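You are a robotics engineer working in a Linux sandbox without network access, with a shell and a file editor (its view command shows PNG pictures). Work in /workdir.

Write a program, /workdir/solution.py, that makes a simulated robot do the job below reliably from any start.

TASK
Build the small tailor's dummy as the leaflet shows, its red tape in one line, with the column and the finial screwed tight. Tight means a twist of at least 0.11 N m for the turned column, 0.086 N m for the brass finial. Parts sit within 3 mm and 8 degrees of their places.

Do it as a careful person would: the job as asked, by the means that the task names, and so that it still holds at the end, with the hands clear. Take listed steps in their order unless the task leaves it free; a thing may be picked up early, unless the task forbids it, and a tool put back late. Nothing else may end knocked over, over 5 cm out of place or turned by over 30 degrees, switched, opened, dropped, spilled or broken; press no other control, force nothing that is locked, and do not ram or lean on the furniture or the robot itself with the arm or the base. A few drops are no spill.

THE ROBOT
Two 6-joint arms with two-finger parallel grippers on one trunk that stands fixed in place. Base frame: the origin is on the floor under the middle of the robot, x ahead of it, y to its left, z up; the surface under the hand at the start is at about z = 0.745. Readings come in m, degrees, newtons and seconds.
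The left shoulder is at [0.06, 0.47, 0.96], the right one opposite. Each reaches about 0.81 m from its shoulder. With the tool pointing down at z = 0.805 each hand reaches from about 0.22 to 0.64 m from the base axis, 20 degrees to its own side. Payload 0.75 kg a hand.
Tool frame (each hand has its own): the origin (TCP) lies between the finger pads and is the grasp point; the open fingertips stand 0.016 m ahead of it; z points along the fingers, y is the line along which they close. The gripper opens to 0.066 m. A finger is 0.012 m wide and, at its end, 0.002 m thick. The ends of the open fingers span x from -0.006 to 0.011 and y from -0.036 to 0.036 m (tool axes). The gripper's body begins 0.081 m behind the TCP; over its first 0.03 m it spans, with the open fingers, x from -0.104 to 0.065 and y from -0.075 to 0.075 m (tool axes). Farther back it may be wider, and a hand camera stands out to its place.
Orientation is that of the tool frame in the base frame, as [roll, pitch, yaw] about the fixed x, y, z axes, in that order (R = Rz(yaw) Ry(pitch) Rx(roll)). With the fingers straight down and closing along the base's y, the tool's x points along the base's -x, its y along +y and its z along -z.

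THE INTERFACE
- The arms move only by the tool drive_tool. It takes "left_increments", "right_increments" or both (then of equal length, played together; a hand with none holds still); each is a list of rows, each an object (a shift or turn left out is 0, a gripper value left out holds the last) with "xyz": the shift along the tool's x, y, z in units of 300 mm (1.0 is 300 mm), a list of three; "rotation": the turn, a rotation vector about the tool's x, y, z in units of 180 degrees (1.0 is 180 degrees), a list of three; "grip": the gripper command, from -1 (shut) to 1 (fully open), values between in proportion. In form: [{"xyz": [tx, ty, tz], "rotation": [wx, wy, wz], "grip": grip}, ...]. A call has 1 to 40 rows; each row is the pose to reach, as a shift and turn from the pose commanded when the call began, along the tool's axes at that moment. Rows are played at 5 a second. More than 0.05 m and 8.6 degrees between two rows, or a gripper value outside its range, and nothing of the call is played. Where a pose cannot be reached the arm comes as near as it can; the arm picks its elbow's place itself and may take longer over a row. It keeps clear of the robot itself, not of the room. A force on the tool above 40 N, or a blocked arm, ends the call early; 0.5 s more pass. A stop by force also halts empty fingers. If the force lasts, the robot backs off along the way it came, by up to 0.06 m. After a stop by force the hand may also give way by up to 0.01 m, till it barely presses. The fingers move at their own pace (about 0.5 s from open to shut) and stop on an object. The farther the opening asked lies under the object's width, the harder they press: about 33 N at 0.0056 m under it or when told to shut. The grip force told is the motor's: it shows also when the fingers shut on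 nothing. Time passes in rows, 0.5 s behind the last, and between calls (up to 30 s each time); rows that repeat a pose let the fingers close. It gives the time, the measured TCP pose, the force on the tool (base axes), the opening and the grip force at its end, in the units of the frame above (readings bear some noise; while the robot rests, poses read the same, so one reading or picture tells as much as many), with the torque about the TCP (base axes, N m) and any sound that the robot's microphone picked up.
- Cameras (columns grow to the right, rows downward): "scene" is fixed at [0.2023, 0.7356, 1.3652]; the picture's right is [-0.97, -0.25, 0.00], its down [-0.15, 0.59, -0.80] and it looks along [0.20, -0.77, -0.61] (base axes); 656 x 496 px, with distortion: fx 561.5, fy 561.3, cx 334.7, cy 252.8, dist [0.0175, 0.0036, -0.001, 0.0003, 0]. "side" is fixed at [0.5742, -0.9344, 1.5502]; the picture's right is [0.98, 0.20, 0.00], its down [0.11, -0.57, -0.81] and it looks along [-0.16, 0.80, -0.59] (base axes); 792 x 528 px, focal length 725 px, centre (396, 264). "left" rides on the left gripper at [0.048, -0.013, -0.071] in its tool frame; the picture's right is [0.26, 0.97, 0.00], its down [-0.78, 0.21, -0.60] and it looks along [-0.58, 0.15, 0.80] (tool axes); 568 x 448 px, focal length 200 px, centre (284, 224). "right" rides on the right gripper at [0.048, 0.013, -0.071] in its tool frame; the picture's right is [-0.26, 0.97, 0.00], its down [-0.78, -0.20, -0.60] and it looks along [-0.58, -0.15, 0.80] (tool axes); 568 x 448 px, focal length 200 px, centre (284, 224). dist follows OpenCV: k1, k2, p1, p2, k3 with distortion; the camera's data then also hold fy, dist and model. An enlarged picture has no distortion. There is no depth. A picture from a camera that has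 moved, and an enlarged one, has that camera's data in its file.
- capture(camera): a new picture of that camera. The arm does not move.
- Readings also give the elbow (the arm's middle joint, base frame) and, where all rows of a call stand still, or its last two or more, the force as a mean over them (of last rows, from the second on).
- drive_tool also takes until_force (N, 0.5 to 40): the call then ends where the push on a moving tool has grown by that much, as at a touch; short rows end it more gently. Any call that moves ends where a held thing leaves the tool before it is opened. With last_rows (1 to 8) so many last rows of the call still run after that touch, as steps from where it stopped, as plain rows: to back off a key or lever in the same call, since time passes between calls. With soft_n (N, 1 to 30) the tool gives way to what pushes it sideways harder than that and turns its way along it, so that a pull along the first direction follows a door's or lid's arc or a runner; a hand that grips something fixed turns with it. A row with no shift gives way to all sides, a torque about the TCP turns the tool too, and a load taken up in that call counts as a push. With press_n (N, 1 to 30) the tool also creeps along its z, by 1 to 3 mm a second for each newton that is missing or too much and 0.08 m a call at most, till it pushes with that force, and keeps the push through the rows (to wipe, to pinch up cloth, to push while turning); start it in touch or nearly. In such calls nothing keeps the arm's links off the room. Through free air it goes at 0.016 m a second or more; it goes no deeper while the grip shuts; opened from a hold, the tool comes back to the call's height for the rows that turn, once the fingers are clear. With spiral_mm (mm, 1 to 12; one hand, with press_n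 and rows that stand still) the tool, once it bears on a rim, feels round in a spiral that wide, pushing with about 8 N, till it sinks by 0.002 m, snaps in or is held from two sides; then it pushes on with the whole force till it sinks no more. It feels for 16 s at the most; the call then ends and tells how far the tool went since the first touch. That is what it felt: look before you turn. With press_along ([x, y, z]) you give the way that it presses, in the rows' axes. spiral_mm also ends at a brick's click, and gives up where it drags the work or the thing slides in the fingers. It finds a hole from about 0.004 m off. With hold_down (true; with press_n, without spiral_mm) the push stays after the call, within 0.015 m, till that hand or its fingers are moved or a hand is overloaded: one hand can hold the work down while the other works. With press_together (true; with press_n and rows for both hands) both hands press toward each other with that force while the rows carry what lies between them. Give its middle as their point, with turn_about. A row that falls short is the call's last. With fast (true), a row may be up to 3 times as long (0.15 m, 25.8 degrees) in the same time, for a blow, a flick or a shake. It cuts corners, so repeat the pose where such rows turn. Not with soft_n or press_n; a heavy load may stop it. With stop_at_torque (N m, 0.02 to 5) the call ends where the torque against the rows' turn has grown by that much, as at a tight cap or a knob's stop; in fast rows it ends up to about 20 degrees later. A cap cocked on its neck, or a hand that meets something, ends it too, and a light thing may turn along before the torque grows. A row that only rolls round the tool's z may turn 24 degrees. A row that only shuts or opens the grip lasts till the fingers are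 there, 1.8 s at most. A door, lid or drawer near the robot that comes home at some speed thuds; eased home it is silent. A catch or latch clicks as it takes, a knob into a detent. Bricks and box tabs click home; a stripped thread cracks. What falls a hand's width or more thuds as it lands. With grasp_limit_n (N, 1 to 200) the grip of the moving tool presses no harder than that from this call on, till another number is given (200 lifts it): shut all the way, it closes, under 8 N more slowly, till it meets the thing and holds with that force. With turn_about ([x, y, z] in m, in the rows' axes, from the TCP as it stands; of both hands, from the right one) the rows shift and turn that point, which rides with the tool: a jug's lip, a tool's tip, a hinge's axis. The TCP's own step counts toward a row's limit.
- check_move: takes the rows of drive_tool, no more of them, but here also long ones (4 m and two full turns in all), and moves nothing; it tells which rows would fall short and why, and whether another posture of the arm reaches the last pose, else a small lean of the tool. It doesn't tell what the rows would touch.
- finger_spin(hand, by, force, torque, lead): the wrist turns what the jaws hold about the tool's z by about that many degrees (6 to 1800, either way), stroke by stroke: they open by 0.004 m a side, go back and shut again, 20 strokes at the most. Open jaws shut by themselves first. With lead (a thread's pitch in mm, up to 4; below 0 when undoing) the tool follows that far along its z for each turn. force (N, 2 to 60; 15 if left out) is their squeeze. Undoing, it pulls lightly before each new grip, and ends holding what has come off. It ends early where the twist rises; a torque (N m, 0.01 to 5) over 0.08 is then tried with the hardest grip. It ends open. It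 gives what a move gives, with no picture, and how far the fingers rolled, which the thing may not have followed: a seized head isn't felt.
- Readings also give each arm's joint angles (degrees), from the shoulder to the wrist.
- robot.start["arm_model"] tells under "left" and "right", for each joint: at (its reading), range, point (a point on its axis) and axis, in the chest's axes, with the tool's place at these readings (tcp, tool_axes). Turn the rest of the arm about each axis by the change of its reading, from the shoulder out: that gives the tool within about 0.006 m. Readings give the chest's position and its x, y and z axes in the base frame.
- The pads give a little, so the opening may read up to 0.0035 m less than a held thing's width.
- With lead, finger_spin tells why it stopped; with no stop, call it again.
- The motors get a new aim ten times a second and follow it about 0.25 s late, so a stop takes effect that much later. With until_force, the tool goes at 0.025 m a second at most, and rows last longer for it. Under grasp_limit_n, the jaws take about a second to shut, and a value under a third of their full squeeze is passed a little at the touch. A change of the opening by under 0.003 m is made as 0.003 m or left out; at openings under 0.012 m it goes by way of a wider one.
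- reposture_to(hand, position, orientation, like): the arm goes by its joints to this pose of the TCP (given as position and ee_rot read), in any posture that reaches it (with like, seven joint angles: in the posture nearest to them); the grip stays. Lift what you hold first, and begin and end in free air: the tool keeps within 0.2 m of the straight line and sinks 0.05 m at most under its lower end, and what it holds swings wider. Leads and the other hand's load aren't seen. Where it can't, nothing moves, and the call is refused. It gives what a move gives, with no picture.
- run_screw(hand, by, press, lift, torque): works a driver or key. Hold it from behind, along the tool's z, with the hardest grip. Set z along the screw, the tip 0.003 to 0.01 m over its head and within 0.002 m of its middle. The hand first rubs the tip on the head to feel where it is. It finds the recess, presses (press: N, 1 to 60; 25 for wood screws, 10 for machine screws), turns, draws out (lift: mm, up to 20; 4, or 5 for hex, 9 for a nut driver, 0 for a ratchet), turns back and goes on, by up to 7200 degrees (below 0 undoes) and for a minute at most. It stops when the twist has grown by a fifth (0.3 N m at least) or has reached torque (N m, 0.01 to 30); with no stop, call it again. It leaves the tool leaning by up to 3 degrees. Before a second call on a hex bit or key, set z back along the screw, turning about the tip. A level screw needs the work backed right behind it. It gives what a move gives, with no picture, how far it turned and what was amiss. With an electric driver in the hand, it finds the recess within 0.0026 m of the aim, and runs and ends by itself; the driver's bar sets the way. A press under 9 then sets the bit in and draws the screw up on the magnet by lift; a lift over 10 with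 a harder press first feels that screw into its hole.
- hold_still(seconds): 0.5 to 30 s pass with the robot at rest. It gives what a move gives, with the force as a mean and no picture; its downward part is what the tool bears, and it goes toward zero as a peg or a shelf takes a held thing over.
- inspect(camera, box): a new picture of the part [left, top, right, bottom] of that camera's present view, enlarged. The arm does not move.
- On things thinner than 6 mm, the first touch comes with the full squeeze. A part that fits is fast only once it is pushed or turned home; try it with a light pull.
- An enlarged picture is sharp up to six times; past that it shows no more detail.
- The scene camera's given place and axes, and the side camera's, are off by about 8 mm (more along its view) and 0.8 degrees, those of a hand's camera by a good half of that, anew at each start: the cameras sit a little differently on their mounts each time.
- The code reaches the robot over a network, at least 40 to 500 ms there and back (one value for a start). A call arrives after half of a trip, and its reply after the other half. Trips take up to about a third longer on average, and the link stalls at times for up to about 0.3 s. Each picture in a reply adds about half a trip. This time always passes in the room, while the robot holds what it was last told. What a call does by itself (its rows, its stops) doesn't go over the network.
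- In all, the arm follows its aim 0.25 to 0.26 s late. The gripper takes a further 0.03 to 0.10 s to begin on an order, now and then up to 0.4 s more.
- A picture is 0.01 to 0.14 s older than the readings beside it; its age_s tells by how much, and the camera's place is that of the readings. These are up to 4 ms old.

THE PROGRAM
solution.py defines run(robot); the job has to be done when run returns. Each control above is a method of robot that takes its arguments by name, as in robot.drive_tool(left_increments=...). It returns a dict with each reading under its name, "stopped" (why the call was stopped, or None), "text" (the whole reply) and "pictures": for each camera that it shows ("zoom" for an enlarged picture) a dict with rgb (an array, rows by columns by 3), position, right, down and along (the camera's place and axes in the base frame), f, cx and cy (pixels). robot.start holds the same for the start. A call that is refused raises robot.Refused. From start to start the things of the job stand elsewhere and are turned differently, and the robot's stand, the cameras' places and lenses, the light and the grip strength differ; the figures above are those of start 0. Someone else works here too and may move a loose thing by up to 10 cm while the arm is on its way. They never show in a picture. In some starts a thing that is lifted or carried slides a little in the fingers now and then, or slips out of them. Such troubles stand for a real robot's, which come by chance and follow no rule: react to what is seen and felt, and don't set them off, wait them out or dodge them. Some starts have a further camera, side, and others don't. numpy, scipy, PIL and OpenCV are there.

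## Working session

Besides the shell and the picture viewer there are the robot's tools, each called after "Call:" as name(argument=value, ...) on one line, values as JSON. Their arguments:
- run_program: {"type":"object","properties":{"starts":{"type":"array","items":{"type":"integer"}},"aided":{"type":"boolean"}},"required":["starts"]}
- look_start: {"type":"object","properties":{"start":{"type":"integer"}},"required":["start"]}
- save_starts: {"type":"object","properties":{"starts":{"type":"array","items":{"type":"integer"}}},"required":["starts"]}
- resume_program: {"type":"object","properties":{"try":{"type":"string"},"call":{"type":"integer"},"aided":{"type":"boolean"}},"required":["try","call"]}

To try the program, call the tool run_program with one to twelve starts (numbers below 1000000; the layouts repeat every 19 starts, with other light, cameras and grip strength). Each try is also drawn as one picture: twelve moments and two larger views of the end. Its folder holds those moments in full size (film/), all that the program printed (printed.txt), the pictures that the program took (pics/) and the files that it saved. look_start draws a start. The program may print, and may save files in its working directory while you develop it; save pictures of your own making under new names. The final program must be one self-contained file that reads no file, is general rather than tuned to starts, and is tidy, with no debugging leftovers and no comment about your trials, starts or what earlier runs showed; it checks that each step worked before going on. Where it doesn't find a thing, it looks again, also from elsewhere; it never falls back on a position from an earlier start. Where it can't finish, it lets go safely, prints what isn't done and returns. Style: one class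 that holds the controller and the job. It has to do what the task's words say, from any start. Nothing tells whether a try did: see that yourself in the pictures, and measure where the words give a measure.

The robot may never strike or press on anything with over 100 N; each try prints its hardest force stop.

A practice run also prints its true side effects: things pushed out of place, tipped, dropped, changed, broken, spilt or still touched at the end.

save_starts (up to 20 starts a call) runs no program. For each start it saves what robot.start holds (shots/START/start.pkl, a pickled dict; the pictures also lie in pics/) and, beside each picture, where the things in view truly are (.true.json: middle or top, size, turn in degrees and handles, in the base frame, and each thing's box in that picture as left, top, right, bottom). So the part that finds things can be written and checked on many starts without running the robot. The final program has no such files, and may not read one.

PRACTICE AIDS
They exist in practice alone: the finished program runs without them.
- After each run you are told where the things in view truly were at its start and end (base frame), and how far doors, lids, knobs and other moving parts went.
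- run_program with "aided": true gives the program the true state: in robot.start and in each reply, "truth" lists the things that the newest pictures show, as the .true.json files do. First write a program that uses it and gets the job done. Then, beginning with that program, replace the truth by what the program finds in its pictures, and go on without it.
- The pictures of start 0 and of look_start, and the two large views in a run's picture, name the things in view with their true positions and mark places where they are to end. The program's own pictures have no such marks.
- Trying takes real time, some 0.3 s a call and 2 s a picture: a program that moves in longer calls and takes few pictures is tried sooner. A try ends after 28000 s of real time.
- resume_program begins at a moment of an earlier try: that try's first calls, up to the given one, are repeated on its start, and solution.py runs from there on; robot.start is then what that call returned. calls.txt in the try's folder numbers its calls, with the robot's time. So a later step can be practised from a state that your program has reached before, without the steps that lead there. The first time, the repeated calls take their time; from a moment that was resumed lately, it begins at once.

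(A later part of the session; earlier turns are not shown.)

```bash
cd /workdir && cat src/a_*.py src/b_*.py
```

```text
"""Builds the small tailor's dummy from the parts that lie on the table.

Outlines of the parts, fitted to camera pictures, feed one Kalman filter that
holds the poses of the parts and the errors of the cameras and arms. One hand
builds; the other fetches far parts, watches the joints and steadies the work.
Lengths are in metres and angles in radians unless a comment says otherwise.
"""
import contextlib
import itertools
import math
from types import SimpleNamespace

import cv2
import numpy as np
from scipy.spatial import cKDTree
from scipy.spatial.transform import Rotation

MM, DEG = 1e-3, math.pi / 180
TABLE_Z = 0.745


# ---------------------------------------------------------------- rigid motions

def rot_x(angle):
    c, s = math.cos(angle), math.sin(angle)
    return np.array([[1, 0, 0], [0, c, -s], [0, s, c]])


def rot_y(angle):
    c, s = math.cos(angle), math.sin(angle)
    return np.array([[c, 0, s], [0, 1, 0], [-s, 0, c]])


def rot_z(angle):
    c, s = math.cos(angle), math.sin(angle)
    return np.array([[c, -s, 0], [s, c, 0], [0, 0, 1]])


def frame(rotation=None, position=(0, 0, 0)):
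    pose = np.eye(4)
    if rotation is not None:
        pose[:3, :3] = rotation
    pose[:3, 3] = position
    return pose


def shift(x=0.0, y=0.0, z=0.0):
    return frame(position=(x, y, z))


def inverse(pose):
    return frame(pose[:3, :3].T, -pose[:3, :3].T @ pose[:3, 3])


def from_vector(vector):
    """The pose for a shift and a rotation vector."""
    return frame(cv2.Rodrigues(np.array(vector[3:], float))[0], vector[:3])


def to_vector(pose):
    return np.concatenate([pose[:3, 3], Rotation.from_matrix(pose[:3, :3]).as_rotvec()])


def between(start, end):
    """Shift and rotation vector from one pose to another, in the axes of the first."""
    return to_vector(inverse(start) @ end)


def apply(pose, points):
    return np.asarray(points) @ pose[:3, :3].T + pose[:3, 3]


def unit(vectors):
    return vectors / (np.linalg.norm(vectors, axis=-1, keepdims=True) + 1e-12)


def circle(count):
    """Level unit vectors, evenly spread."""
    return np.array([rot_z(2 * math.pi * k / count)[:, 0] for k in range(count)])


def wrap(angle):
    return (angle + math.pi) % (2 * math.pi) - math.pi


def heading(vector):
    return math.atan2(vector[1], vector[0])


def lean(pose):
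    """The angle between a pose's z axis and the vertical."""
    return math.acos(np.clip(pose[2, 2], -1, 1))


def spread(shifts, turns):
    """Six standard deviations from shifts in mm and turns in degrees."""
    return np.concatenate([np.broadcast_to(shifts, 3) * MM, np.broadcast_to(turns, 3) * DEG])


# ------------------------------------------------------------------------- arms

SIDE = {'left': 1, 'right': -1}
OTHER = {'left': 'right', 'right': 'left'}
SHOULDER = {hand: np.array([0.06, 0.47 * side, 0.96]) for hand, side in SIDE.items()}
UPPER_ARM, FOREARM, WRIST_TO_TCP = np.array([0.06, 0, 0.3]), 0.3, 0.1997
FLANGE = np.array([[0.0, 0, 1], [0, 1, 0], [-1, 0, 0]])
DOWN = np.diag([-1.0, 1, -1])
JOINT_RANGE = np.array([[-170, -95, 24, -82, -98, -168], [170, 66, 160, 82, 120, 168]]) * DEG
DECK_EDGE = np.array([0.172, 0.833])
ARM_BALLS = 8
WRIST_BEND = 12 * DEG
FULL_GAP, TIP = 0.066, 0.016


def arm_chain(hand, joints):
    """The tool pose, and a point on and the direction of every joint's axis."""
    side, shoulder = SIDE[hand], SHOULDER[hand]
    waist = rot_z(-side * joints[0])
    upper = waist @ rot_y(joints[1])
    fore = upper @ rot_y(joints[2] - math.pi / 2)
    rolled = fore @ rot_x(-side * joints[3])
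    bent = rolled @ rot_y(joints[4])
    elbow = shoulder + upper @ UPPER_ARM
    wrist = elbow + fore[:, 0] * FOREARM
    tool = frame(bent @ rot_x(-side * joints[5]) @ FLANGE, wrist + bent[:, 0] * WRIST_TO_TCP)
    points = [shoulder, shoulder, elbow, wrist, wrist, wrist]
    axes = [-side * waist[:, 2], waist[:, 1], waist[:, 1],
            -side * fore[:, 0], rolled[:, 1], -side * bent[:, 0]]
    return tool, points, axes


def forward(hand, joints):
    return arm_chain(hand, joints)[0]


def solve_arm(hand, tool):
    """The joints for a tool pose; an arm that is too short points toward it."""
    side, axes = SIDE[hand], tool[:3, :3] @ FLANGE.T
    wrist = tool[:3, 3] - axes[:, 0] * WRIST_TO_TCP - SHOULDER[hand]
    upper, crank = np.linalg.norm(UPPER_ARM), math.atan2(UPPER_ARM[0], UPPER_ARM[2])
    cosine = (wrist @ wrist - upper ** 2 - FOREARM ** 2) / (2 * upper * FOREARM)
    bend = math.acos(np.clip(cosine, -1, 1))
    pitch = (math.atan2(math.hypot(*wrist[:2]), wrist[2]) - crank
             - math.atan2(FOREARM * math.sin(bend), upper + FOREARM * math.cos(bend)))
    rest = (rot_z(heading(wrist)) @ rot_y(pitch + bend + crank - math.pi / 2)).T @ axes
    sign = 1 if rest[2, 0] <= 0 else -1
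    return np.array([-side * heading(wrist), pitch, bend + crank,
                     -side * math.atan2(sign * rest[1, 0], -sign * rest[2, 0]),
                     sign * math.acos(np.clip(rest[0, 0], -1, 1)),
                     -side * math.atan2(sign * rest[0, 1], sign * rest[0, 2])])


def in_range(joints):
    """Whether a posture keeps off the joints' stops and off the straight wrist."""
    return bool(np.all((joints > JOINT_RANGE[0]) & (joints < JOINT_RANGE[1]))
                and abs(joints[4]) > WRIST_BEND)


def gravity_torques(hand, joints):
    tool, points, axes = arm_chain(hand, joints)
    shoulder, elbow, wrist = points[1:4]
    links = [(0.8, (shoulder + elbow) / 2, 2), (0.75, (elbow + wrist) / 2, 4),
             (0.9, (wrist + tool[:3, 3]) / 2, 6)]
    torques = np.zeros(6)
    for mass, centre, carriers in links:
        for j in range(carriers):
            arm = centre - points[j]
            torques[j] += 9.81 * mass * (axes[j][1] * arm[0] - axes[j][0] * arm[1])
    return torques


def joint_lag(hand, joints, direction):
    """How far sag and friction keep joints from their command when they last moved so."""
    load = gravity_torques(hand, joints)
    sag = np.array([0, 0.15, 0.15, 0.5, 0.5, 0]) * load
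    friction = np.array([0.3, 0.15, 0.3, 0.2, 0.2, 0.3]) + 0.075 * abs(load)
    return (sag - direction * friction) * DEG


def hand_spheres(gap):
    """Centres and radii of balls that cover the gripper, in the tool frame."""
    half = gap / MM / 2
    finger = [(2, 3, 11, 7), (2, 5, 0, 11), (1, 9, -15, 14), (0, 14, -35, 19), (0, 20, -60, 24)]
    balls = [(x, side * (half + y), z, r) for x, y, z, r in finger for side in (-1, 1)]
    balls += [(x, 0, -108, 32) for x in (-76, -40, 36)] + [(0, y, -108, 38) for y in (-46, 46)]
    balls += [(48, 0, -80, 28), (0, 0, -150, 52), (0, 0, -200, 48)]
    balls = np.array(balls) * MM
    return balls[:, :3], balls[:, 3]


def clears_table(tool):
    centres, radii = hand_spheres(0)
    return (apply(tool, centres)[:, 2] - radii)[radii > 0.02].min() > TABLE_Z + 5 * MM


def arm_spheres(hand, joints, gap):
    """The tool pose, and balls that cover the gripper and then the arm, in the base frame."""
    tool, points, _ = arm_chain(hand, joints)
    centres, radii = hand_spheres(gap)
    links = np.vstack([np.linspace(points[1], points[2], 5)[2:],
                       np.linspace(points[2], points[3], 7)[1:-1]])
    return tool, np.vstack([apply(tool, centres), links]), np.append(radii, [0.045] * ARM_BALLS)


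def behind_balls(points, eye, centres, radii):
    """Which points some balls hide from an eye."""
    rays, offsets = points - eye, centres - eye
    nearest = unit(rays) @ offsets.T
    along = np.clip(nearest, 0, np.linalg.norm(rays, axis=1, keepdims=True))
    beyond = np.sum(offsets ** 2, 1) - radii ** 2
    return np.any((beyond + along * (along - 2 * nearest) < 0) & (beyond > 0), 1)


def behind_deck(points, eye):
    """Which points the robot's deck hides from an eye above it."""
    rays, depth = eye - points, DECK_EDGE[1] - points[:, 2]
    crossing = points[:, 0] + rays[:, 0] * depth / np.maximum(rays[:, 2], 1e-3)
    return (depth > 0) & (rays[:, 2] > depth) & (crossing < DECK_EDGE[0])


def robot_distance(hand, points):
    """How far points are from the robot's deck and from the base of an arm."""
    deck = np.linalg.norm(np.maximum(points[:, [0, 2]] - DECK_EDGE, 0), axis=1)
    offsets = points - SHOULDER[hand]
    base = np.hypot(np.linalg.norm(offsets[:, :2], axis=1), np.maximum(offsets[:, 2], 0))
    return np.minimum(deck - 0.005, base - 0.1)


# ------------------------------------------------------------------------ parts

CLOTH, WOOD, LINEN, RED, BRASS, BROWN, STEEL, BLACK, GREEN, BLUE = range(10)
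UNLIKE, ANYTHING = -1, -2


def shape(rings, tenon=None, hollow=False):
    """A part as a stack of elliptic rings about the dummy's axis, its tape toward -y.

    A ring is its height, half length, half width and middle in y (mm), and the
    material up to the next ring. A tenon is its half length, half width and height.
    """
    rings = np.array(rings, float)
    sizes, materials = rings[:, :4] * MM, rings[:-1, 4].astype(int)
    tenon = None if tenon is None else np.array(tenon) * MM
    top = sizes[:, 0].max()
    return SimpleNamespace(rings=sizes, materials=materials, tenon=tenon, hollow=hollow,
                           taped=LINEN in materials, radius=sizes[:, 1].max(), top=top,
                           height=top + (0 if tenon is None else tenon[2]))


def turned(rings, hollow=False):
    return shape([(z, r, r, 0, material) for z, r, material in rings], hollow=hollow)


SHAPES = {
    'foot': turned([(0, 0, BLACK), (0, 65.3, BLACK), (8.2, 66, BLACK), (10.4, 64.9, BLACK),
                    (22.2, 17, BLACK), (22.2, 4, STEEL), (28.5, 4, STEEL), (29.8, 3.2, STEEL),
                    (29.8, 0, STEEL)]),
    'column': turned([(0, 0, BROWN), (0, 16.8, BROWN), (12.4, 16.7, BROWN), (17.8, 11, BROWN),
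                      (31.8, 13.4, BROWN), (47, 10.4, BROWN), (55, 14.9, BROWN), (55, 4.5, STEEL),
                      (78.5, 4.5, STEEL), (80, 3.3, STEEL), (80, 0, STEEL)]),
    'collar': turned([(0, 5.1, BRASS), (0, 21.1, BRASS), (10, 21, BRASS), (10, 5.1, BRASS),
                      (6, 5.1, BRASS)], hollow=True),
    'hip': shape([(0, 0, 0, 0, WOOD), (0, 42.4, 26.5, 1, LINEN), (9, 43.5, 27.3, 1, LINEN),
                  (18.1, 43.6, 27.7, 1, BLACK), (21.4, 43.6, 27.6, 1, LINEN),
                  (30, 42.5, 26.9, 1, LINEN), (38, 40.3, 26.2, 1, LINEN),
                  (45, 38.5, 25, 1, WOOD), (45, 0, 0, 0, WOOD)], tenon=(12, 6.5, 10)),
    'waist': shape([(0, 0, 0, 0, WOOD), (0, 38.5, 25, 1, LINEN), (8, 36, 24.1, 0.7, LINEN),
                    (16, 32.9, 22.8, 0.3, LINEN), (21.2, 32.4, 22.3, 0.1, GREEN),
                    (24.6, 32.2, 22.2, -0.1, LINEN), (33, 32.7, 22.9, -0.7, LINEN),
                    (40, 34, 23.5, -1, WOOD), (40, 0, 0, 0, WOOD)], tenon=(12, 6.5, 10)),
    'chest': shape([(0, 0, 0, 0, WOOD), (0, 34, 23.5, -1, LINEN), (10, 36, 24.4, -1.3, LINEN),
                    (20.2, 38.9, 27.7, -3, BLUE), (23.5, 39.4, 27.7, -3, LINEN),
                    (31, 40.1, 27.5, -2.8, LINEN), (37, 41, 27, -2, WOOD), (37, 0, 0, 0, WOOD)],
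                   tenon=(12, 6.5, 10)),
    'shoulder': shape([(0, 0, 0, 0, WOOD), (0, 41, 27, -2, LINEN), (8, 43.5, 25.2, -1.2, LINEN),
                       (16, 45.6, 22.1, -0.2, LINEN), (24, 45.3, 19.1, 0.6, LINEN),
                       (28, 45, 17.7, 0.9, LINEN), (30, 42.9, 17.3, 0.8, LINEN),
                       (34, 34.5, 16.6, 0.8, LINEN), (39, 22.7, 15.8, 0.5, LINEN),
                       (43, 16.4, 15, 0, WOOD), (43, 0, 0, 0, WOOD)], tenon=(7, 4.5, 10)),
    'neck': shape([(0, 0, 0, 0, WOOD), (0, 16.5, 15, 0, LINEN), (7, 14.9, 14.4, 0, LINEN),
                   (14, 14.1, 14.1, 0, LINEN), (22, 13.9, 13.9, 0, WOOD), (22, 2.9, 2.9, 0, STEEL),
                   (36.8, 2.9, 2.9, 0, STEEL), (38, 2, 2, 0, STEEL), (38, 0, 0, 0, STEEL)]),
    'disc': turned([(0, 3.3, BROWN), (0, 15.4, BROWN), (9.5, 15.2, BROWN), (9.5, 3.3, BROWN),
                    (6, 3.3, BROWN)], hollow=True),
    'finial': turned([(0, 0, BRASS), (0, 9.1, BRASS), (4.8, 9.1, BRASS), (8, 11.9, BRASS),
                      (17.5, 11.9, BRASS), (22, 9.6, BRASS), (26, 6.6, BRASS), (29, 1.5, BRASS),
                      (29, 0, BRASS)]),
}
ORDER = list(SHAPES)
# What each part is mounted on, and how many mm above that part's underside it sits.
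SEATS = {'column': ('foot', 22.2), 'collar': ('column', 55), 'hip': ('column', 65),
         'waist': ('hip', 45), 'chest': ('waist', 40), 'shoulder': ('chest', 37),
         'neck': ('shoulder', 43), 'disc': ('neck', 22), 'finial': ('neck', 31.5)}
# The threads: how far above its seat a part rests before it is turned, above which height
# it has missed the thread, the pitch, and the twist that counts as tight (N m).
THREADS = {'column': SimpleNamespace(lead_in=5 * MM, missed=6.2 * MM, pitch=1.25 * MM, tight=0.11),
           'finial': SimpleNamespace(lead_in=5.3 * MM, missed=7.6 * MM, pitch=1.0 * MM, tight=0.086)}
# The angles, in degrees about x, at which a part can come to rest when it falls over.
FALLEN = {'foot': [], 'column': [93], 'collar': [90], 'hip': [94, 151, 180],
          'waist': [92, 149, 180], 'chest': [73, -84, 155, 180], 'shoulder': [106],
          'neck': [93], 'disc': [90], 'finial': [90, 117, 180]}
# The leaflet's board, from the middle of its lower edge: it leans away along x.
BOARD = np.array([(0.134 * up, y, 0.265 * up) for up in np.linspace(0, 1, 30)
                  for y in np.linspace(-0.21, 0.21, 43)])
TAPE_HALF_WIDTH = 1.8 * MM


def middle(name):
    return np.array([0, 0, SHAPES[name].height / 2])


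def extent(name):
    """The radius of a ball about a part's middle that holds it."""
    rings = SHAPES[name].rings
    return np.hypot(rings[:, 0] - SHAPES[name].height / 2, rings[:, 1]).max()


def surface(rings, band, part, angle):
    """Points part way up a band between two rings, with the ways round and up."""
    rise = rings[band + 1] - rings[band]
    z, a, b, y = np.moveaxis(rings[band] + rise * part[..., None], -1, 0)
    dz, da, db, dy = np.moveaxis(rise, -1, 0)
    c, s = np.cos(angle), np.sin(angle)
    return (np.stack([a * c, y + b * s, z], -1),
            unit(np.stack([-(a + 1e-6) * s, (b + 1e-6) * c, 0 * z], -1)),
            unit(np.stack([da * c, dy + db * s, dz], -1)))


def facing(rings, band, part, angle, eye):
    points, around, up = surface(rings, *np.broadcast_arrays(band, part, angle))
    return np.sum(unit(np.cross(around, up)) * unit(eye - points), -1)


def skin(name, step):
    """Points all over a part, about a step apart, with their normals and materials."""
    part, rows = SHAPES[name], []
    for band, (low, high) in enumerate(zip(part.rings, part.rings[1:])):
        levels = math.ceil(np.linalg.norm((high - low)[:2]) / step)
        for level in (np.arange(levels) + 0.5) / levels:
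            count = math.ceil(math.pi * (low + (high - low) * level)[1:3].sum() / step)
            rows += [(band, level, 2 * math.pi * i / count) for i in range(count)]
    band, level, angle = np.array(rows).T
< truncated lines 343-493 >
...widths[k // 4 % len(widths)]))
                for k, line in enumerate(lines) if k % 4 == 0 or not part.taped]
    if upside_down(pose):
        ways = [(pose[:3, 1], (4, 6, 2 * part.rings[1:3, 2].max() / MM))]
    else:
        ways = [(unit(np.cross([0, 0, 1], pose[:3, 2])), hold) for hold in LYING_HOLDS[name]]
        end_to_end = np.array([part.height / 2, min(part.radius / 2, 9 * MM), part.height]) / MM
        ways += [(pose[:3, 2], end_to_end)] if part.height < FULL_GAP else []
    return [(side * line, hold) for line, hold in ways for side in (1, -1)]


def grasps(name, pose, tilts):
    """Ways to take a resting part, each as a tool pose in its frame."""
    for tilt, (line, hold) in itertools.product(tilts, pinches(name, pose)):
        height, depth, width = np.array(hold) * MM
        ahead = unit(np.cross(line, [0, 0, 1]))
        jaws, axes = np.column_stack([ahead, line, np.cross(ahead, line)]), rot_y(tilt * DEG) @ DOWN
        pad = PAD @ axes.T
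        lowest = pad[:, 2].min()
        touch = np.append(pad[pad[:, 2] < lowest + 2 * depth, :2].mean(0), lowest + depth)
        if name in THREADS and tilt == 0:
            touch[:2] = 0
        tool = inverse(pose) @ frame(jaws @ axes, apply(pose, [0, 0, height]) - jaws @ touch)
        pads = apply(tool, np.vstack([PAD + [0, side * (width / 2 + 2 * MM), 0] for side in (1, -1)]))
        if upright(pose) or (apply(pose, pads)[:, 2].min() > TABLE_Z + 3 * MM
                             and not contains(name, pads).any()):
            yield SimpleNamespace(tool=tool, width=width, tilt=tilt,
                                  opening=min(width + 0.018, FULL_GAP))


def swung(axes, tool, angle):
    """A held part's axes after a turn about the jaws' line that leaves the tool the steeper."""
    turns = [axes @ Rotation.from_rotvec(side * angle * tool[:3, 1]).as_matrix() for side in (1, -1)]
    return min(turns, key=lambda turn: turn[2] @ tool[:3, 2])


# --------------------------------------------------------------------- pictures

# Per material: the colour under the light that shows the cloth in its own, and
# the spread of redness, blueness and brightness.
COLOURS = np.array([
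    (92, 108, 90, 0.04, 0.035, 0.36), (215, 172, 105, 0.06, 0.09, 0.25),
    (175, 168, 142, 0.035, 0.06, 0.45), (130, 22, 20, 0.35, 0.25, 0.4),
    (165, 135, 42, 0.07, 0.22, 0.5), (68, 42, 28, 0.14, 0.1, 0.45),
    (175, 175, 170, 0.04, 0.05, 0.45), (30, 29, 28, 0.045, 0.065, 0.55),
    (25, 90, 35, 0.25, 0.25, 0.4), (28, 45, 130, 0.2, 0.3, 0.4)], np.float32)


def colour_features(rgb):
    red, green, blue = np.moveaxis(np.log(np.maximum(rgb, 0) + 12), -1, 0)
    return np.stack([red - green, blue - green, green], -1)


def material_odds(rgb):
    """For every pixel the probability of each material, with glare and shade allowed for."""
    offsets = (colour_features(rgb)[..., None, :] - colour_features(COLOURS[:, :3])) / COLOURS[:, 3:]
    density = (1 + np.sum(offsets ** 2, -1) / 6) ** -4.5 / COLOURS[:, 3:].prod(1)
    odds = density / (density.sum(-1, keepdims=True) + 0.05)
    odds[..., BRASS] += odds[..., WOOD]
    odds[..., WOOD] += odds[..., BROWN] * (rgb[..., 1] > 50)
    return odds


def picture_pose(picture):
    axes = np.column_stack([picture['right'], picture['down'], picture['along']])
    return frame(Rotation.from_matrix(axes).as_matrix(), picture['position'])


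def picture_lens(picture):
    return np.array([picture['f'], picture['cx'] - 0.5, picture['cy'] - 0.5])


def project(lens, points):
    return points[..., :2] / np.maximum(points[..., 2:], 1e-3) * lens[0] + lens[1:]


def on_plane(lens, camera, pixels, height):
    """Where the rays of pixels meet a level plane; far off if they never do."""
    flat = (np.asarray(pixels) - lens[1:]) / lens[0]
    rays = np.concatenate([flat, np.ones_like(flat[..., :1])], -1) @ camera[:3, :3].T
    return camera[:3, 3] + rays * (height - camera[2, 3]) / np.minimum(rays[..., 2:], -1e-3)


def white_balance(picture):
    """Gains that give the table's cloth its own colour."""
    rows, columns = np.mgrid[2:picture['rgb'].shape[0]:4, 2:picture['rgb'].shape[1]:4]
    x, y, _ = on_plane(picture_lens(picture), picture_pose(picture),
                       np.stack([columns, rows], -1), TABLE_Z).transpose(2, 0, 1)
    on_table = (x > 0.28) & (x < 0.58) & (y > -0.35) & (y < 0.6)
    colours = picture['rgb'][rows, columns][on_table].astype(np.float32)
    colours = colours[(colours[:, 1] > 55) & (colours[:, 1] < 165)]
    return COLOURS[CLOTH, :3] / np.median(colours, 0) if len(colours) > 50 else np.ones(3, np.float32)


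def edge_pixels(view, pose, outline):
    """The pixels of an outline and the normals there that point to the inner side."""
    points = apply(pose, outline[:, :3])
    pixels = project(view.lens, points)
    along, inward = (project(view.lens, points + outline[:, i:i + 3] @ pose[:3, :3].T * 1e-4) - pixels
                     for i in (3, 6))
    normals = unit(along[:, ::-1] * [-1, 1])
    return pixels, normals * np.sign(np.sum(normals * inward, 1, keepdims=True))


def in_picture(view, pixels, margin=1):
    return np.all((pixels > margin) & (pixels < np.array(view.image.shape[1::-1]) - 1 - margin), -1)


def slide_outline(view, pose, outline, reach):
    """Turns a pose about the camera, by up to so many pixels, to where its outline fits best."""
    odds = material_odds(cv2.resize(view.image, None, fx=1 / 3, fy=1 / 3,
                                    interpolation=cv2.INTER_AREA))
    outline = outline[outline[:, 10] == UNLIKE]
    pixels, normals = edge_pixels(view, pose, outline)
    steps = int(reach / 3) + 1
    pad = ((2 * steps + 3,) * 2,) * 2
    maps = {int(material): (np.pad(odds[..., int(material)], pad),
                            np.pad(1 - odds[..., int(material)], pad))
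            for material in set(outline[:, 9])}
    score = np.zeros((2 * steps + 1,) * 2, np.float32)
    nearness = np.exp(-np.linspace(-0.6, 0.6, len(score)) ** 2)
    usable = in_picture(view, pixels, -3 * steps)
    for pixel, normal, material in zip(pixels[usable], normals[usable], outline[usable, 9]):
        sides = np.round((pixel + [4 * normal, -4 * normal] - 1) / 3).astype(int) + steps + 3
        inner, outer = (chart[v:v + len(score), u:u + len(score)]
                        for chart, (u, v) in zip(maps[int(material)], sides))
        score += inner * outer
    score = cv2.GaussianBlur(score, (0, 0), 0.8) * np.outer(nearness, nearness)
    best = np.unravel_index(np.argmax(score), score.shape)
    centre = apply(pose, outline[:, :3].mean(0))
    moved = centre + np.append((np.array(best[::-1]) - steps) * 3 * centre[2] / view.lens[0], 0)
    return from_vector([0, 0, 0, *np.cross(unit(centre), unit(moved))]) @ pose


def find_edges(view, outline, pixels, normals, reach):
    """Looks along each normal for a step between the right materials."""
    steps = np.arange(-reach - 5, reach + 6, dtype=np.float32)
    lines = (pixels[:, None] + normals[:, None] * steps[:, None]).astype(np.float32)
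    colours = cv2.remap(view.image, lines[..., 0], lines[..., 1], cv2.INTER_LINEAR)
    odds, index, visible = material_odds(colours), np.arange(len(outline)), in_picture(view, lines)
    inner = odds[index, :, outline[:, 9].astype(int)]
    outer = np.select([outline[:, 10:] == UNLIKE, outline[:, 10:] == ANYTHING], [1 - inner, 1],
                      odds[index, :, outline[:, 10].astype(int)])
    slope = np.pad(np.linalg.norm(colours[:, 2:] - colours[:, :-2], axis=-1), ((0, 0), (1, 1)))

    def at(values, *offsets):
        return np.max([values[:, 5 + offset:len(steps) - 5 + offset] for offset in offsets], 0)

    score = at(inner, 2, 3, 5) * at(outer, -2, -3, -5)
    score *= np.clip(at(slope, 0) / 15, 0, 1) * (at(visible, 3) & at(visible, -3))
    score *= at(slope, 0) >= at(slope, -2, -1, 1, 2)
    best = np.argmax(score * np.exp(-(steps[5:-5] / reach) ** 2), 1)
    before, peak, after = (slope[index, best + k] for k in (4, 5, 6))
    fraction = np.clip((before - after) / (2 * (before - 2 * peak + after) - 1e-9), -0.5, 0.5)
    covered = (odds[index, best + 2, BLACK] > 0.5) & (outline[:, 10] == UNLIKE)
    return pixels + normals * (steps[best + 5] + fraction)[:, None], score[index, best] > 0.4, covered


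def fit_outline(view, outline_at, expected, covariance, reach):
    """Fits a pose in the camera's frame to the picture, or gives None.

    The result holds the pose, the curvature and slope of the picture's cost there,
    and how many edge points, and what share of them, were found where they belong.
    """
    pose, prior = expected, np.linalg.inv(covariance)
    outline = outline_at(pose)
    if np.sum(outline[:, 10] == UNLIKE) < 8:
        return None
    if reach > 12:
        pose = slide_outline(view, pose, outline, reach)
    for span in (14, 8, 5, 3, 3) if reach > 7 else (7, 4, 3):
        outline = outline_at(pose)
        if len(outline) < 8:
            return None
        pixels, normals = edge_pixels(view, pose, outline)
        targets, found, covered = find_edges(view, outline, pixels, normals, span)
        found &= ~covered | (span <= 5)
        if found.sum() < 8:
            return None
        for scale in np.maximum(span / np.array([2.5, 4, 5.5, 7]), 0.6):
            points = apply(pose, outline[:, :3])
            misses = np.sum(normals * (project(view.lens, points) - targets), 1)
            slopes = np.column_stack([normals, -np.sum(normals * points[:, :2], 1) / points[:, 2]])
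            slopes = slopes * (view.lens[0] / points[:, 2:]) @ pose[:3, :3]
            jacobian = np.hstack([slopes, np.cross(outline[:, :3], slopes)])
            weighted = jacobian.T * found / (1 + (misses / scale) ** 2) ** 2 / (2 * scale) ** 2
            curvature, slope = weighted @ jacobian, weighted @ misses
            step = -np.linalg.solve(curvature + prior, slope + prior @ between(expected, pose))
            pose = pose @ from_vector(step)
    good = found & (abs(misses) < 1.5)
    due = good | in_picture(view, pixels) & (outline[:, 9] != STEEL)
    return SimpleNamespace(pose=pose, curvature=curvature, slope=slope + curvature @ step,
                           count=good.sum(), share=good.sum() / max(due.sum(), 1),
                           outline=outline, good=good, pixels=pixels)


def odds_at(view, pixels, materials):
    """The probabilities of materials at some pixels; none outside the picture."""
    if view.odds is None:
        view.odds = material_odds(view.image)
    u, v = np.moveaxis(np.clip(pixels + 0.5, 0, np.array(view.image.shape[1::-1]) - 1).astype(int), -1, 0)
    return view.odds[v, u, materials] * in_picture(view, pixels, 0)


def ground_odds(view, pixels, places):
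    """How much some pixels round each place look like the cloth or, if it is raised, the foot."""
    return (odds_at(view, pixels, CLOTH) + odds_at(view, pixels, BLACK) * (places[:, 2:] > 0)).mean(1)


def likeness(view, camera, name, pose, shifts):
    """For each shift of a pose, how much the picture looks like the part there, on bare ground."""
    points, normals, materials = skin(name, extent(name) / 5)
    points = apply(inverse(camera), apply(pose, points) + shifts[:, None])
    pixels = project(view.lens, points)
    front = -np.sum(unit(points) * (normals @ pose[:3, :3].T @ camera[:3, :3]), -1)
    front *= front > 0.25
    inside = np.sum(front * odds_at(view, pixels, materials), 1) / (front.sum(1) + 1e-9)
    ways = circle(16)[:, :2]
    rim = np.take_along_axis(pixels, np.argmax(pixels @ ways.T, 1)[..., None], 1)
    rim += ways * (2 + 0.15 * extent(name) * view.lens[0] / np.maximum(points[:, :1, 2:], 0.02))
    return inside * np.sqrt(ground_odds(view, rim, shifts))


def sightings(view, camera, name, angles, places, hidden):
    """The likeliest places of a part, the best first, each as some poses to be looked at closely.

    These are the best pose at every angle, or all for the finial, which is too nearly round.
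    """
    groups, found = [resting_poses(name, angle) for angle in angles], []
    centres = apply(groups[0][0], middle(name)) + places
    inner, outer = (project(view.lens, apply(inverse(camera), centres[:, None] + extent(name) * ring))
                    for ring in (0.35 * circle(5), 1.4 * circle(8)))
    alike = sum(odds_at(view, inner, kind) for kind in set(SHAPES[name].materials)).mean(1) > 0.35
    alike &= ground_odds(view, outer, places) > 0.15
    places = places[alike][~hidden(apply(inverse(camera), centres[alike]))]
    if len(places) == 0:
        return found
    scores = [np.array([likeness(view, camera, name, pose, places) for pose in poses])
              for poses in groups]
    best = np.vstack(scores).max(0)
    while len(found) < 5 and best.max() > 0.25:
        spot = places[np.argmax(best)]
        near = np.linalg.norm(places - spot, axis=1) < extent(name)
        peaks = [np.unravel_index(np.argmax(score * near), score.shape) for score in scores]
        if name == 'finial':
            found.append([shift(*spot) @ pose for poses in groups for pose in poses[::2]])
        else:
            found.append([shift(*places[i]) @ poses[turn] for poses, (turn, i) in zip(groups, peaks)])
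        best[near] = 0
    return found


def leaflet_votes(view, camera, stands):
    """For some places and turns of the leaflet, how well paper and cloth lie where they should."""
    edge = np.linspace(-0.2, 0.2, 9)
    paper = [(0.004, y, 0.008) for y in edge] + [(z / 2, y, z) for y in (-0.2, 0.2) for z in (0.03, 0.06)]
    cloth = [(-0.008, y, 0) for y in edge] + [(x, y, 0) for y in (-0.22, 0.22) for x in (-0.005, 0.005)]
    points = np.array(paper + cloth) @ stands[:, :3, :3].transpose(0, 2, 1) + stands[:, None, :3, 3]
    pixels = project(view.lens, apply(inverse(camera), points))
    white = odds_at(view, pixels, STEEL) + odds_at(view, pixels, LINEN)
    return (white - odds_at(view, pixels, CLOTH)) @ np.repeat([1, -1], [len(paper), len(cloth)])


def tape_votes(view, name, pose, turns, hidden):
    """For turns of a part about its axis, how much red rather than linen lies where its tape is."""
    part = SHAPES[name]
    low, high = part.rings[1, 0], part.top
    heights = low + (high - low) * np.linspace(0.1, 0.9, 9)
    band = np.searchsorted(part.rings[:, 0], heights) - 1
    level = (heights - part.rings[band, 0]) / np.diff(part.rings[:, 0])[band]
    across = np.linspace(-1, 1, 5 if part.tenon is None else 15) * (0.1 if part.tenon is None else 0.2)
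    grid = np.broadcast_arrays(band[:, None], level[:, None], turns[:, None, None] + across - math.pi / 2)
    points = apply(pose, surface(part.rings, *grid)[0])
    pixels = project(view.lens, points)
    seen = (facing(part.rings, *grid, inverse(pose)[:3, 3]) > 0.25).all(-1)
    seen &= ~hidden(points[:, :, len(across) // 2].reshape(-1, 3)).reshape(seen.shape)
    red, linen = odds_at(view, pixels, RED), odds_at(view, pixels, LINEN)
    return np.sum(seen * (np.minimum(red.sum(-1) / 3, 1) - linen.min(-1)), 1)
```

```bash
cd /workdir && sed -n 110,272p src/b_vision.py
```

```text
        levels = math.ceil(np.linalg.norm((high - low)[:2]) / step)
        for level in (np.arange(levels) + 0.5) / levels:
            count = math.ceil(math.pi * (low + (high - low) * level)[1:3].sum() / step)
            rows += [(band, level, 2 * math.pi * i / count) for i in range(count)]
    band, level, angle = np.array(rows).T
    points, around, up = surface(part.rings, band.astype(int), level, angle)
    return points, unit(np.cross(around, up)), part.materials[band.astype(int)]


def laid(name, axes):
    """The pose in which a part with these axes touches the table, its middle over the origin."""
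    part, (u, v, w) = SHAPES[name], axes[2]
    z, a, b, y = part.rings.T
    lowest = (z * w + y * v - np.hypot(a * u, b * v)).min()
    if part.tenon is not None:
        lowest = min(lowest, part.height * w - part.tenon[:2] @ np.abs([u, v]))
    return frame(axes, [*-axes[:2] @ middle(name), TABLE_Z - lowest])


def resting_poses(name, angle):
    """The ways in which a part can rest on the table when it is tipped by so many degrees."""
    count = 24 if angle % 180 else 1 if SHAPES[name].tenon is None else 12
    return [laid(name, rot_z(k * math.pi / 12) @ rot_x(angle * DEG)) for k in range(count)]


def safe_lean(name):
    """How far a part may lean when it is let go, and still be sure to come to stand."""
    return 0.55 * math.atan2(SHAPES[name].rings[1, 2], 0.45 * SHAPES[name].height)


def upright(pose):
    return lean(pose) < 20 * DEG


def upside_down(pose):
    return lean(pose) > 135 * DEG


def on_table(pose, slide, turn):
    """The deviations of a resting part that may have slid (mm) and turned (degrees)."""
    if upright(pose):
        return spread((slide, slide, 0.1), (0.2, 0.2, turn))
    return spread(np.hypot(slide * np.linalg.norm(pose[:2, :3], axis=0), 0.7), max(turn, 3))


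def contains(name, points, margin=0.3 * MM):
    part = SHAPES[name]
    rings = part.rings[1:3] if part.hollow else part.rings[1:-1]
    x, y, z = np.moveaxis(points, -1, 0)
    heights = rings[:, 0] + np.arange(len(rings)) * 1e-7
    a, b, offset = (np.interp(z, heights, rings[:, i]) for i in (1, 2, 3))
    inside = (x / (a - margin)) ** 2 + ((y - offset) / (b - margin)) ** 2 < 1
    inside &= (z > margin) & (z < part.top - margin)
    if part.tenon is not None:
        a, b, height = part.tenon + MM
        inside |= (abs(x) < a) & (abs(y) < b) & (z > part.top) & (z < part.top + height)
    return inside


def hidden_by(name, points, eye):
    """Which points a part hides from an eye, all in that part's frame."""
    radius, rays = extent(name) + 5 * MM, unit(eye - points)
    closest = np.sum((middle(name) - points) * rays, -1)
    near = np.linalg.norm(points + rays * closest[:, None] - middle(name), axis=1) < radius
    near &= (closest > -radius) & (closest < np.linalg.norm(eye - points, axis=1))
    steps = np.append(np.arange(1, 12, 1.5) * MM, np.arange(12 * MM, 2 * radius, 3 * MM))
    march = np.maximum(closest[near] - radius, 0)[:, None] + steps
    near[near] = contains(name, points[near, None] + rays[near, None] * march[..., None]).any(1)
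    return near


def part_outline(name, eye, step):
    """The edges that a part shows to an eye.

    Each row is a point, the way along the edge, the way to its inner side, and the
    materials on the inner and the outer side.
    """
    part, rows = SHAPES[name], []
    rings, materials = part.rings, part.materials

    def add(band, level, angle, upright, side, inner, outer):
        band, level, angle = np.broadcast_arrays(band, level, angle)
        points, around, up = surface(rings, band, level, angle)
        across = (np.cross(around, up) if outer == UNLIKE else around) if upright else up
        rows.append(np.column_stack([points, up if upright else around, across * side,
                                     np.tile([inner, outer], (len(points), 1))]))

    for k in range(1, len(materials)):
        count = int(np.clip(math.pi * rings[k, 1:3].sum() / step, 10, 90))
        angle = (np.arange(count) + 0.5) * 2 * math.pi / count
        below, above = facing(rings, k - 1, 1.0, angle, eye), facing(rings, k, 0.0, angle, eye)
        both = angle[(below > 0.1) & (above > 0.1)]
        before, after = rings[k] - rings[k - 1], rings[k + 1] - rings[k]
        if materials[k] != materials[k - 1]:
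            add(k, 0.0, both, False, 1, materials[k], materials[k - 1])
        if part.hollow and k == 3:
            add(k - 1, 1.0, angle[below > 0.1], False, -1, materials[k], ANYTHING)
        elif before[1] * after[0] > before[0] * after[1]:
            add(k, 0.0, angle[(below <= 0) & (above > 0)], False, 1, materials[k], UNLIKE)
            add(k - 1, 1.0, angle[(below > 0) & (above <= 0)], False, -1, materials[k - 1], UNLIKE)
    grid = np.linspace(0, 2 * math.pi, 49)
    for k, rise in enumerate(np.diff(rings, axis=0)):
        if rise[0] < 0.3 * MM:
            continue
        count = max(1, round(math.hypot(rise[0], rise[1]) / step))
        level = (np.arange(count) + 0.5) / count
        front = facing(rings, k, level[:, None], grid, eye)
        i, j = np.nonzero(front[:, :-1] * front[:, 1:] < 0)
        angle = grid[j] + grid[1] * front[i, j] / (front[i, j] - front[i, j + 1])
        add(k, level[i], angle, True, -1, materials[k], UNLIKE)
        for side in (-1, 1) if materials[k] == LINEN else ():
            angle = side * TAPE_HALF_WIDTH / (rings[k, 1] + rise[1] * level) - math.pi / 2
            seen = facing(rings, k, level, angle, eye) > 0.25
            add(k, level[seen], angle[seen], True, -side, RED, LINEN)
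    rows = np.concatenate(rows)
    rows = rows[~hidden_by(name, rows[:, :3], eye)]
    against_itself = hidden_by(name, rows[:, :3], 2 * rows[:, :3] - eye)
    return rows[~(against_itself & (rows[:, 10] == UNLIKE))]


def finger_outline(gap):
    """The edges of both fingers as the hand's own camera sees them, in the tool frame."""
    corners = np.array([[14.04, 15.41, -14], [8.78, 0.07, 16],
                        [-1.42, -0.16, 15.43], [-12.17, 2.87, -14]]) * MM + [0, gap / 2, 0]
    rows = []
    for k, (first, last, count) in enumerate([(0.1, 0.95, 16), (0.25, 0.8, 8), (0.05, 0.7, 12)]):
        along = corners[k + 1] - corners[k]
        for level, side in itertools.product(np.linspace(first, last, count), (-1, 1)):
            point = corners[k] + along * level
            vectors = np.array([point, unit(along), unit(corners.mean(0) - point)]) * [1, side, 1]
            rows.append([*vectors.ravel(), BLACK, UNLIKE])
    return np.array(rows)


# ----------------------------------------------------------------------- grasps

# Per part, in mm: the height at which the pads take it, how far the fingertips
# reach below that, and its width there across y and, for a tenon, across x.
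HOLDS = {'foot': (26.7, 3.2, 8), 'column': (55, 7, 30), 'collar': (5.7, 4.2, 42),
         'hip': (50.5, 4.2, 13, 24), 'waist': (45.5, 4.2, 13, 24), 'chest': (42.5, 4.2, 13, 24),
         'shoulder': (48.5, 4.2, 9, 14), 'neck': (15, 8, 28, 28), 'disc': (5.6, 4.1, 31),
         'finial': (13, 8, 24)}
LYING_HOLDS = {'column': [(69, 7, 9), (31, 7, 27)], 'collar': [(5, 6, 42)], 'hip': [(54.5, 5, 24)],
               'waist': [(49.5, 5, 24)], 'chest': [(46.5, 5, 24)], 'shoulder': [(52.5, 5, 14)],
               'neck': [(15, 7, 28)], 'disc': [(4.8, 6, 31)], 'finial': [(14, 6, 24)]}
PAD = np.array([(3 + side * (9 - z / 5), 0, z) for z in range(-14, 17, 2)
                for side in np.linspace(-1, 1, 7)]) * MM


def pinches(name, pose):
    """The lines along which the jaws can close on a resting part, each with its hold."""
    part = SHAPES[name]
    if upright(pose) or upside_down(pose) and not part.taped:
        height, depth, *widths = HOLDS[name]
        lines = [rot_z(heading(pose[:, 0]) + k * math.pi / 8)[:, 1] for k in range(16)]
        return [(line, (height, depth, widths[k // 4 % len(widths)]))
                for k, line in enumerate(lines) if k % 4 == 0 or not part.taped]
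    if upside_down(pose):
        ways = [(pose[:3, 1], (4, 6, 2 * part.rings[1:3, 2].max() / MM))]
    else:
        ways = [(unit(np.cross([0, 0, 1], pose[:3, 2])), hold) for hold in LYING_HOLDS[name]]
        end_to_end = np.array([part.height / 2, min(part.radius / 2, 9 * MM), part.height]) / MM
        ways += [(pose[:3, 2], end_to_end)] if part.height < FULL_GAP else []
```

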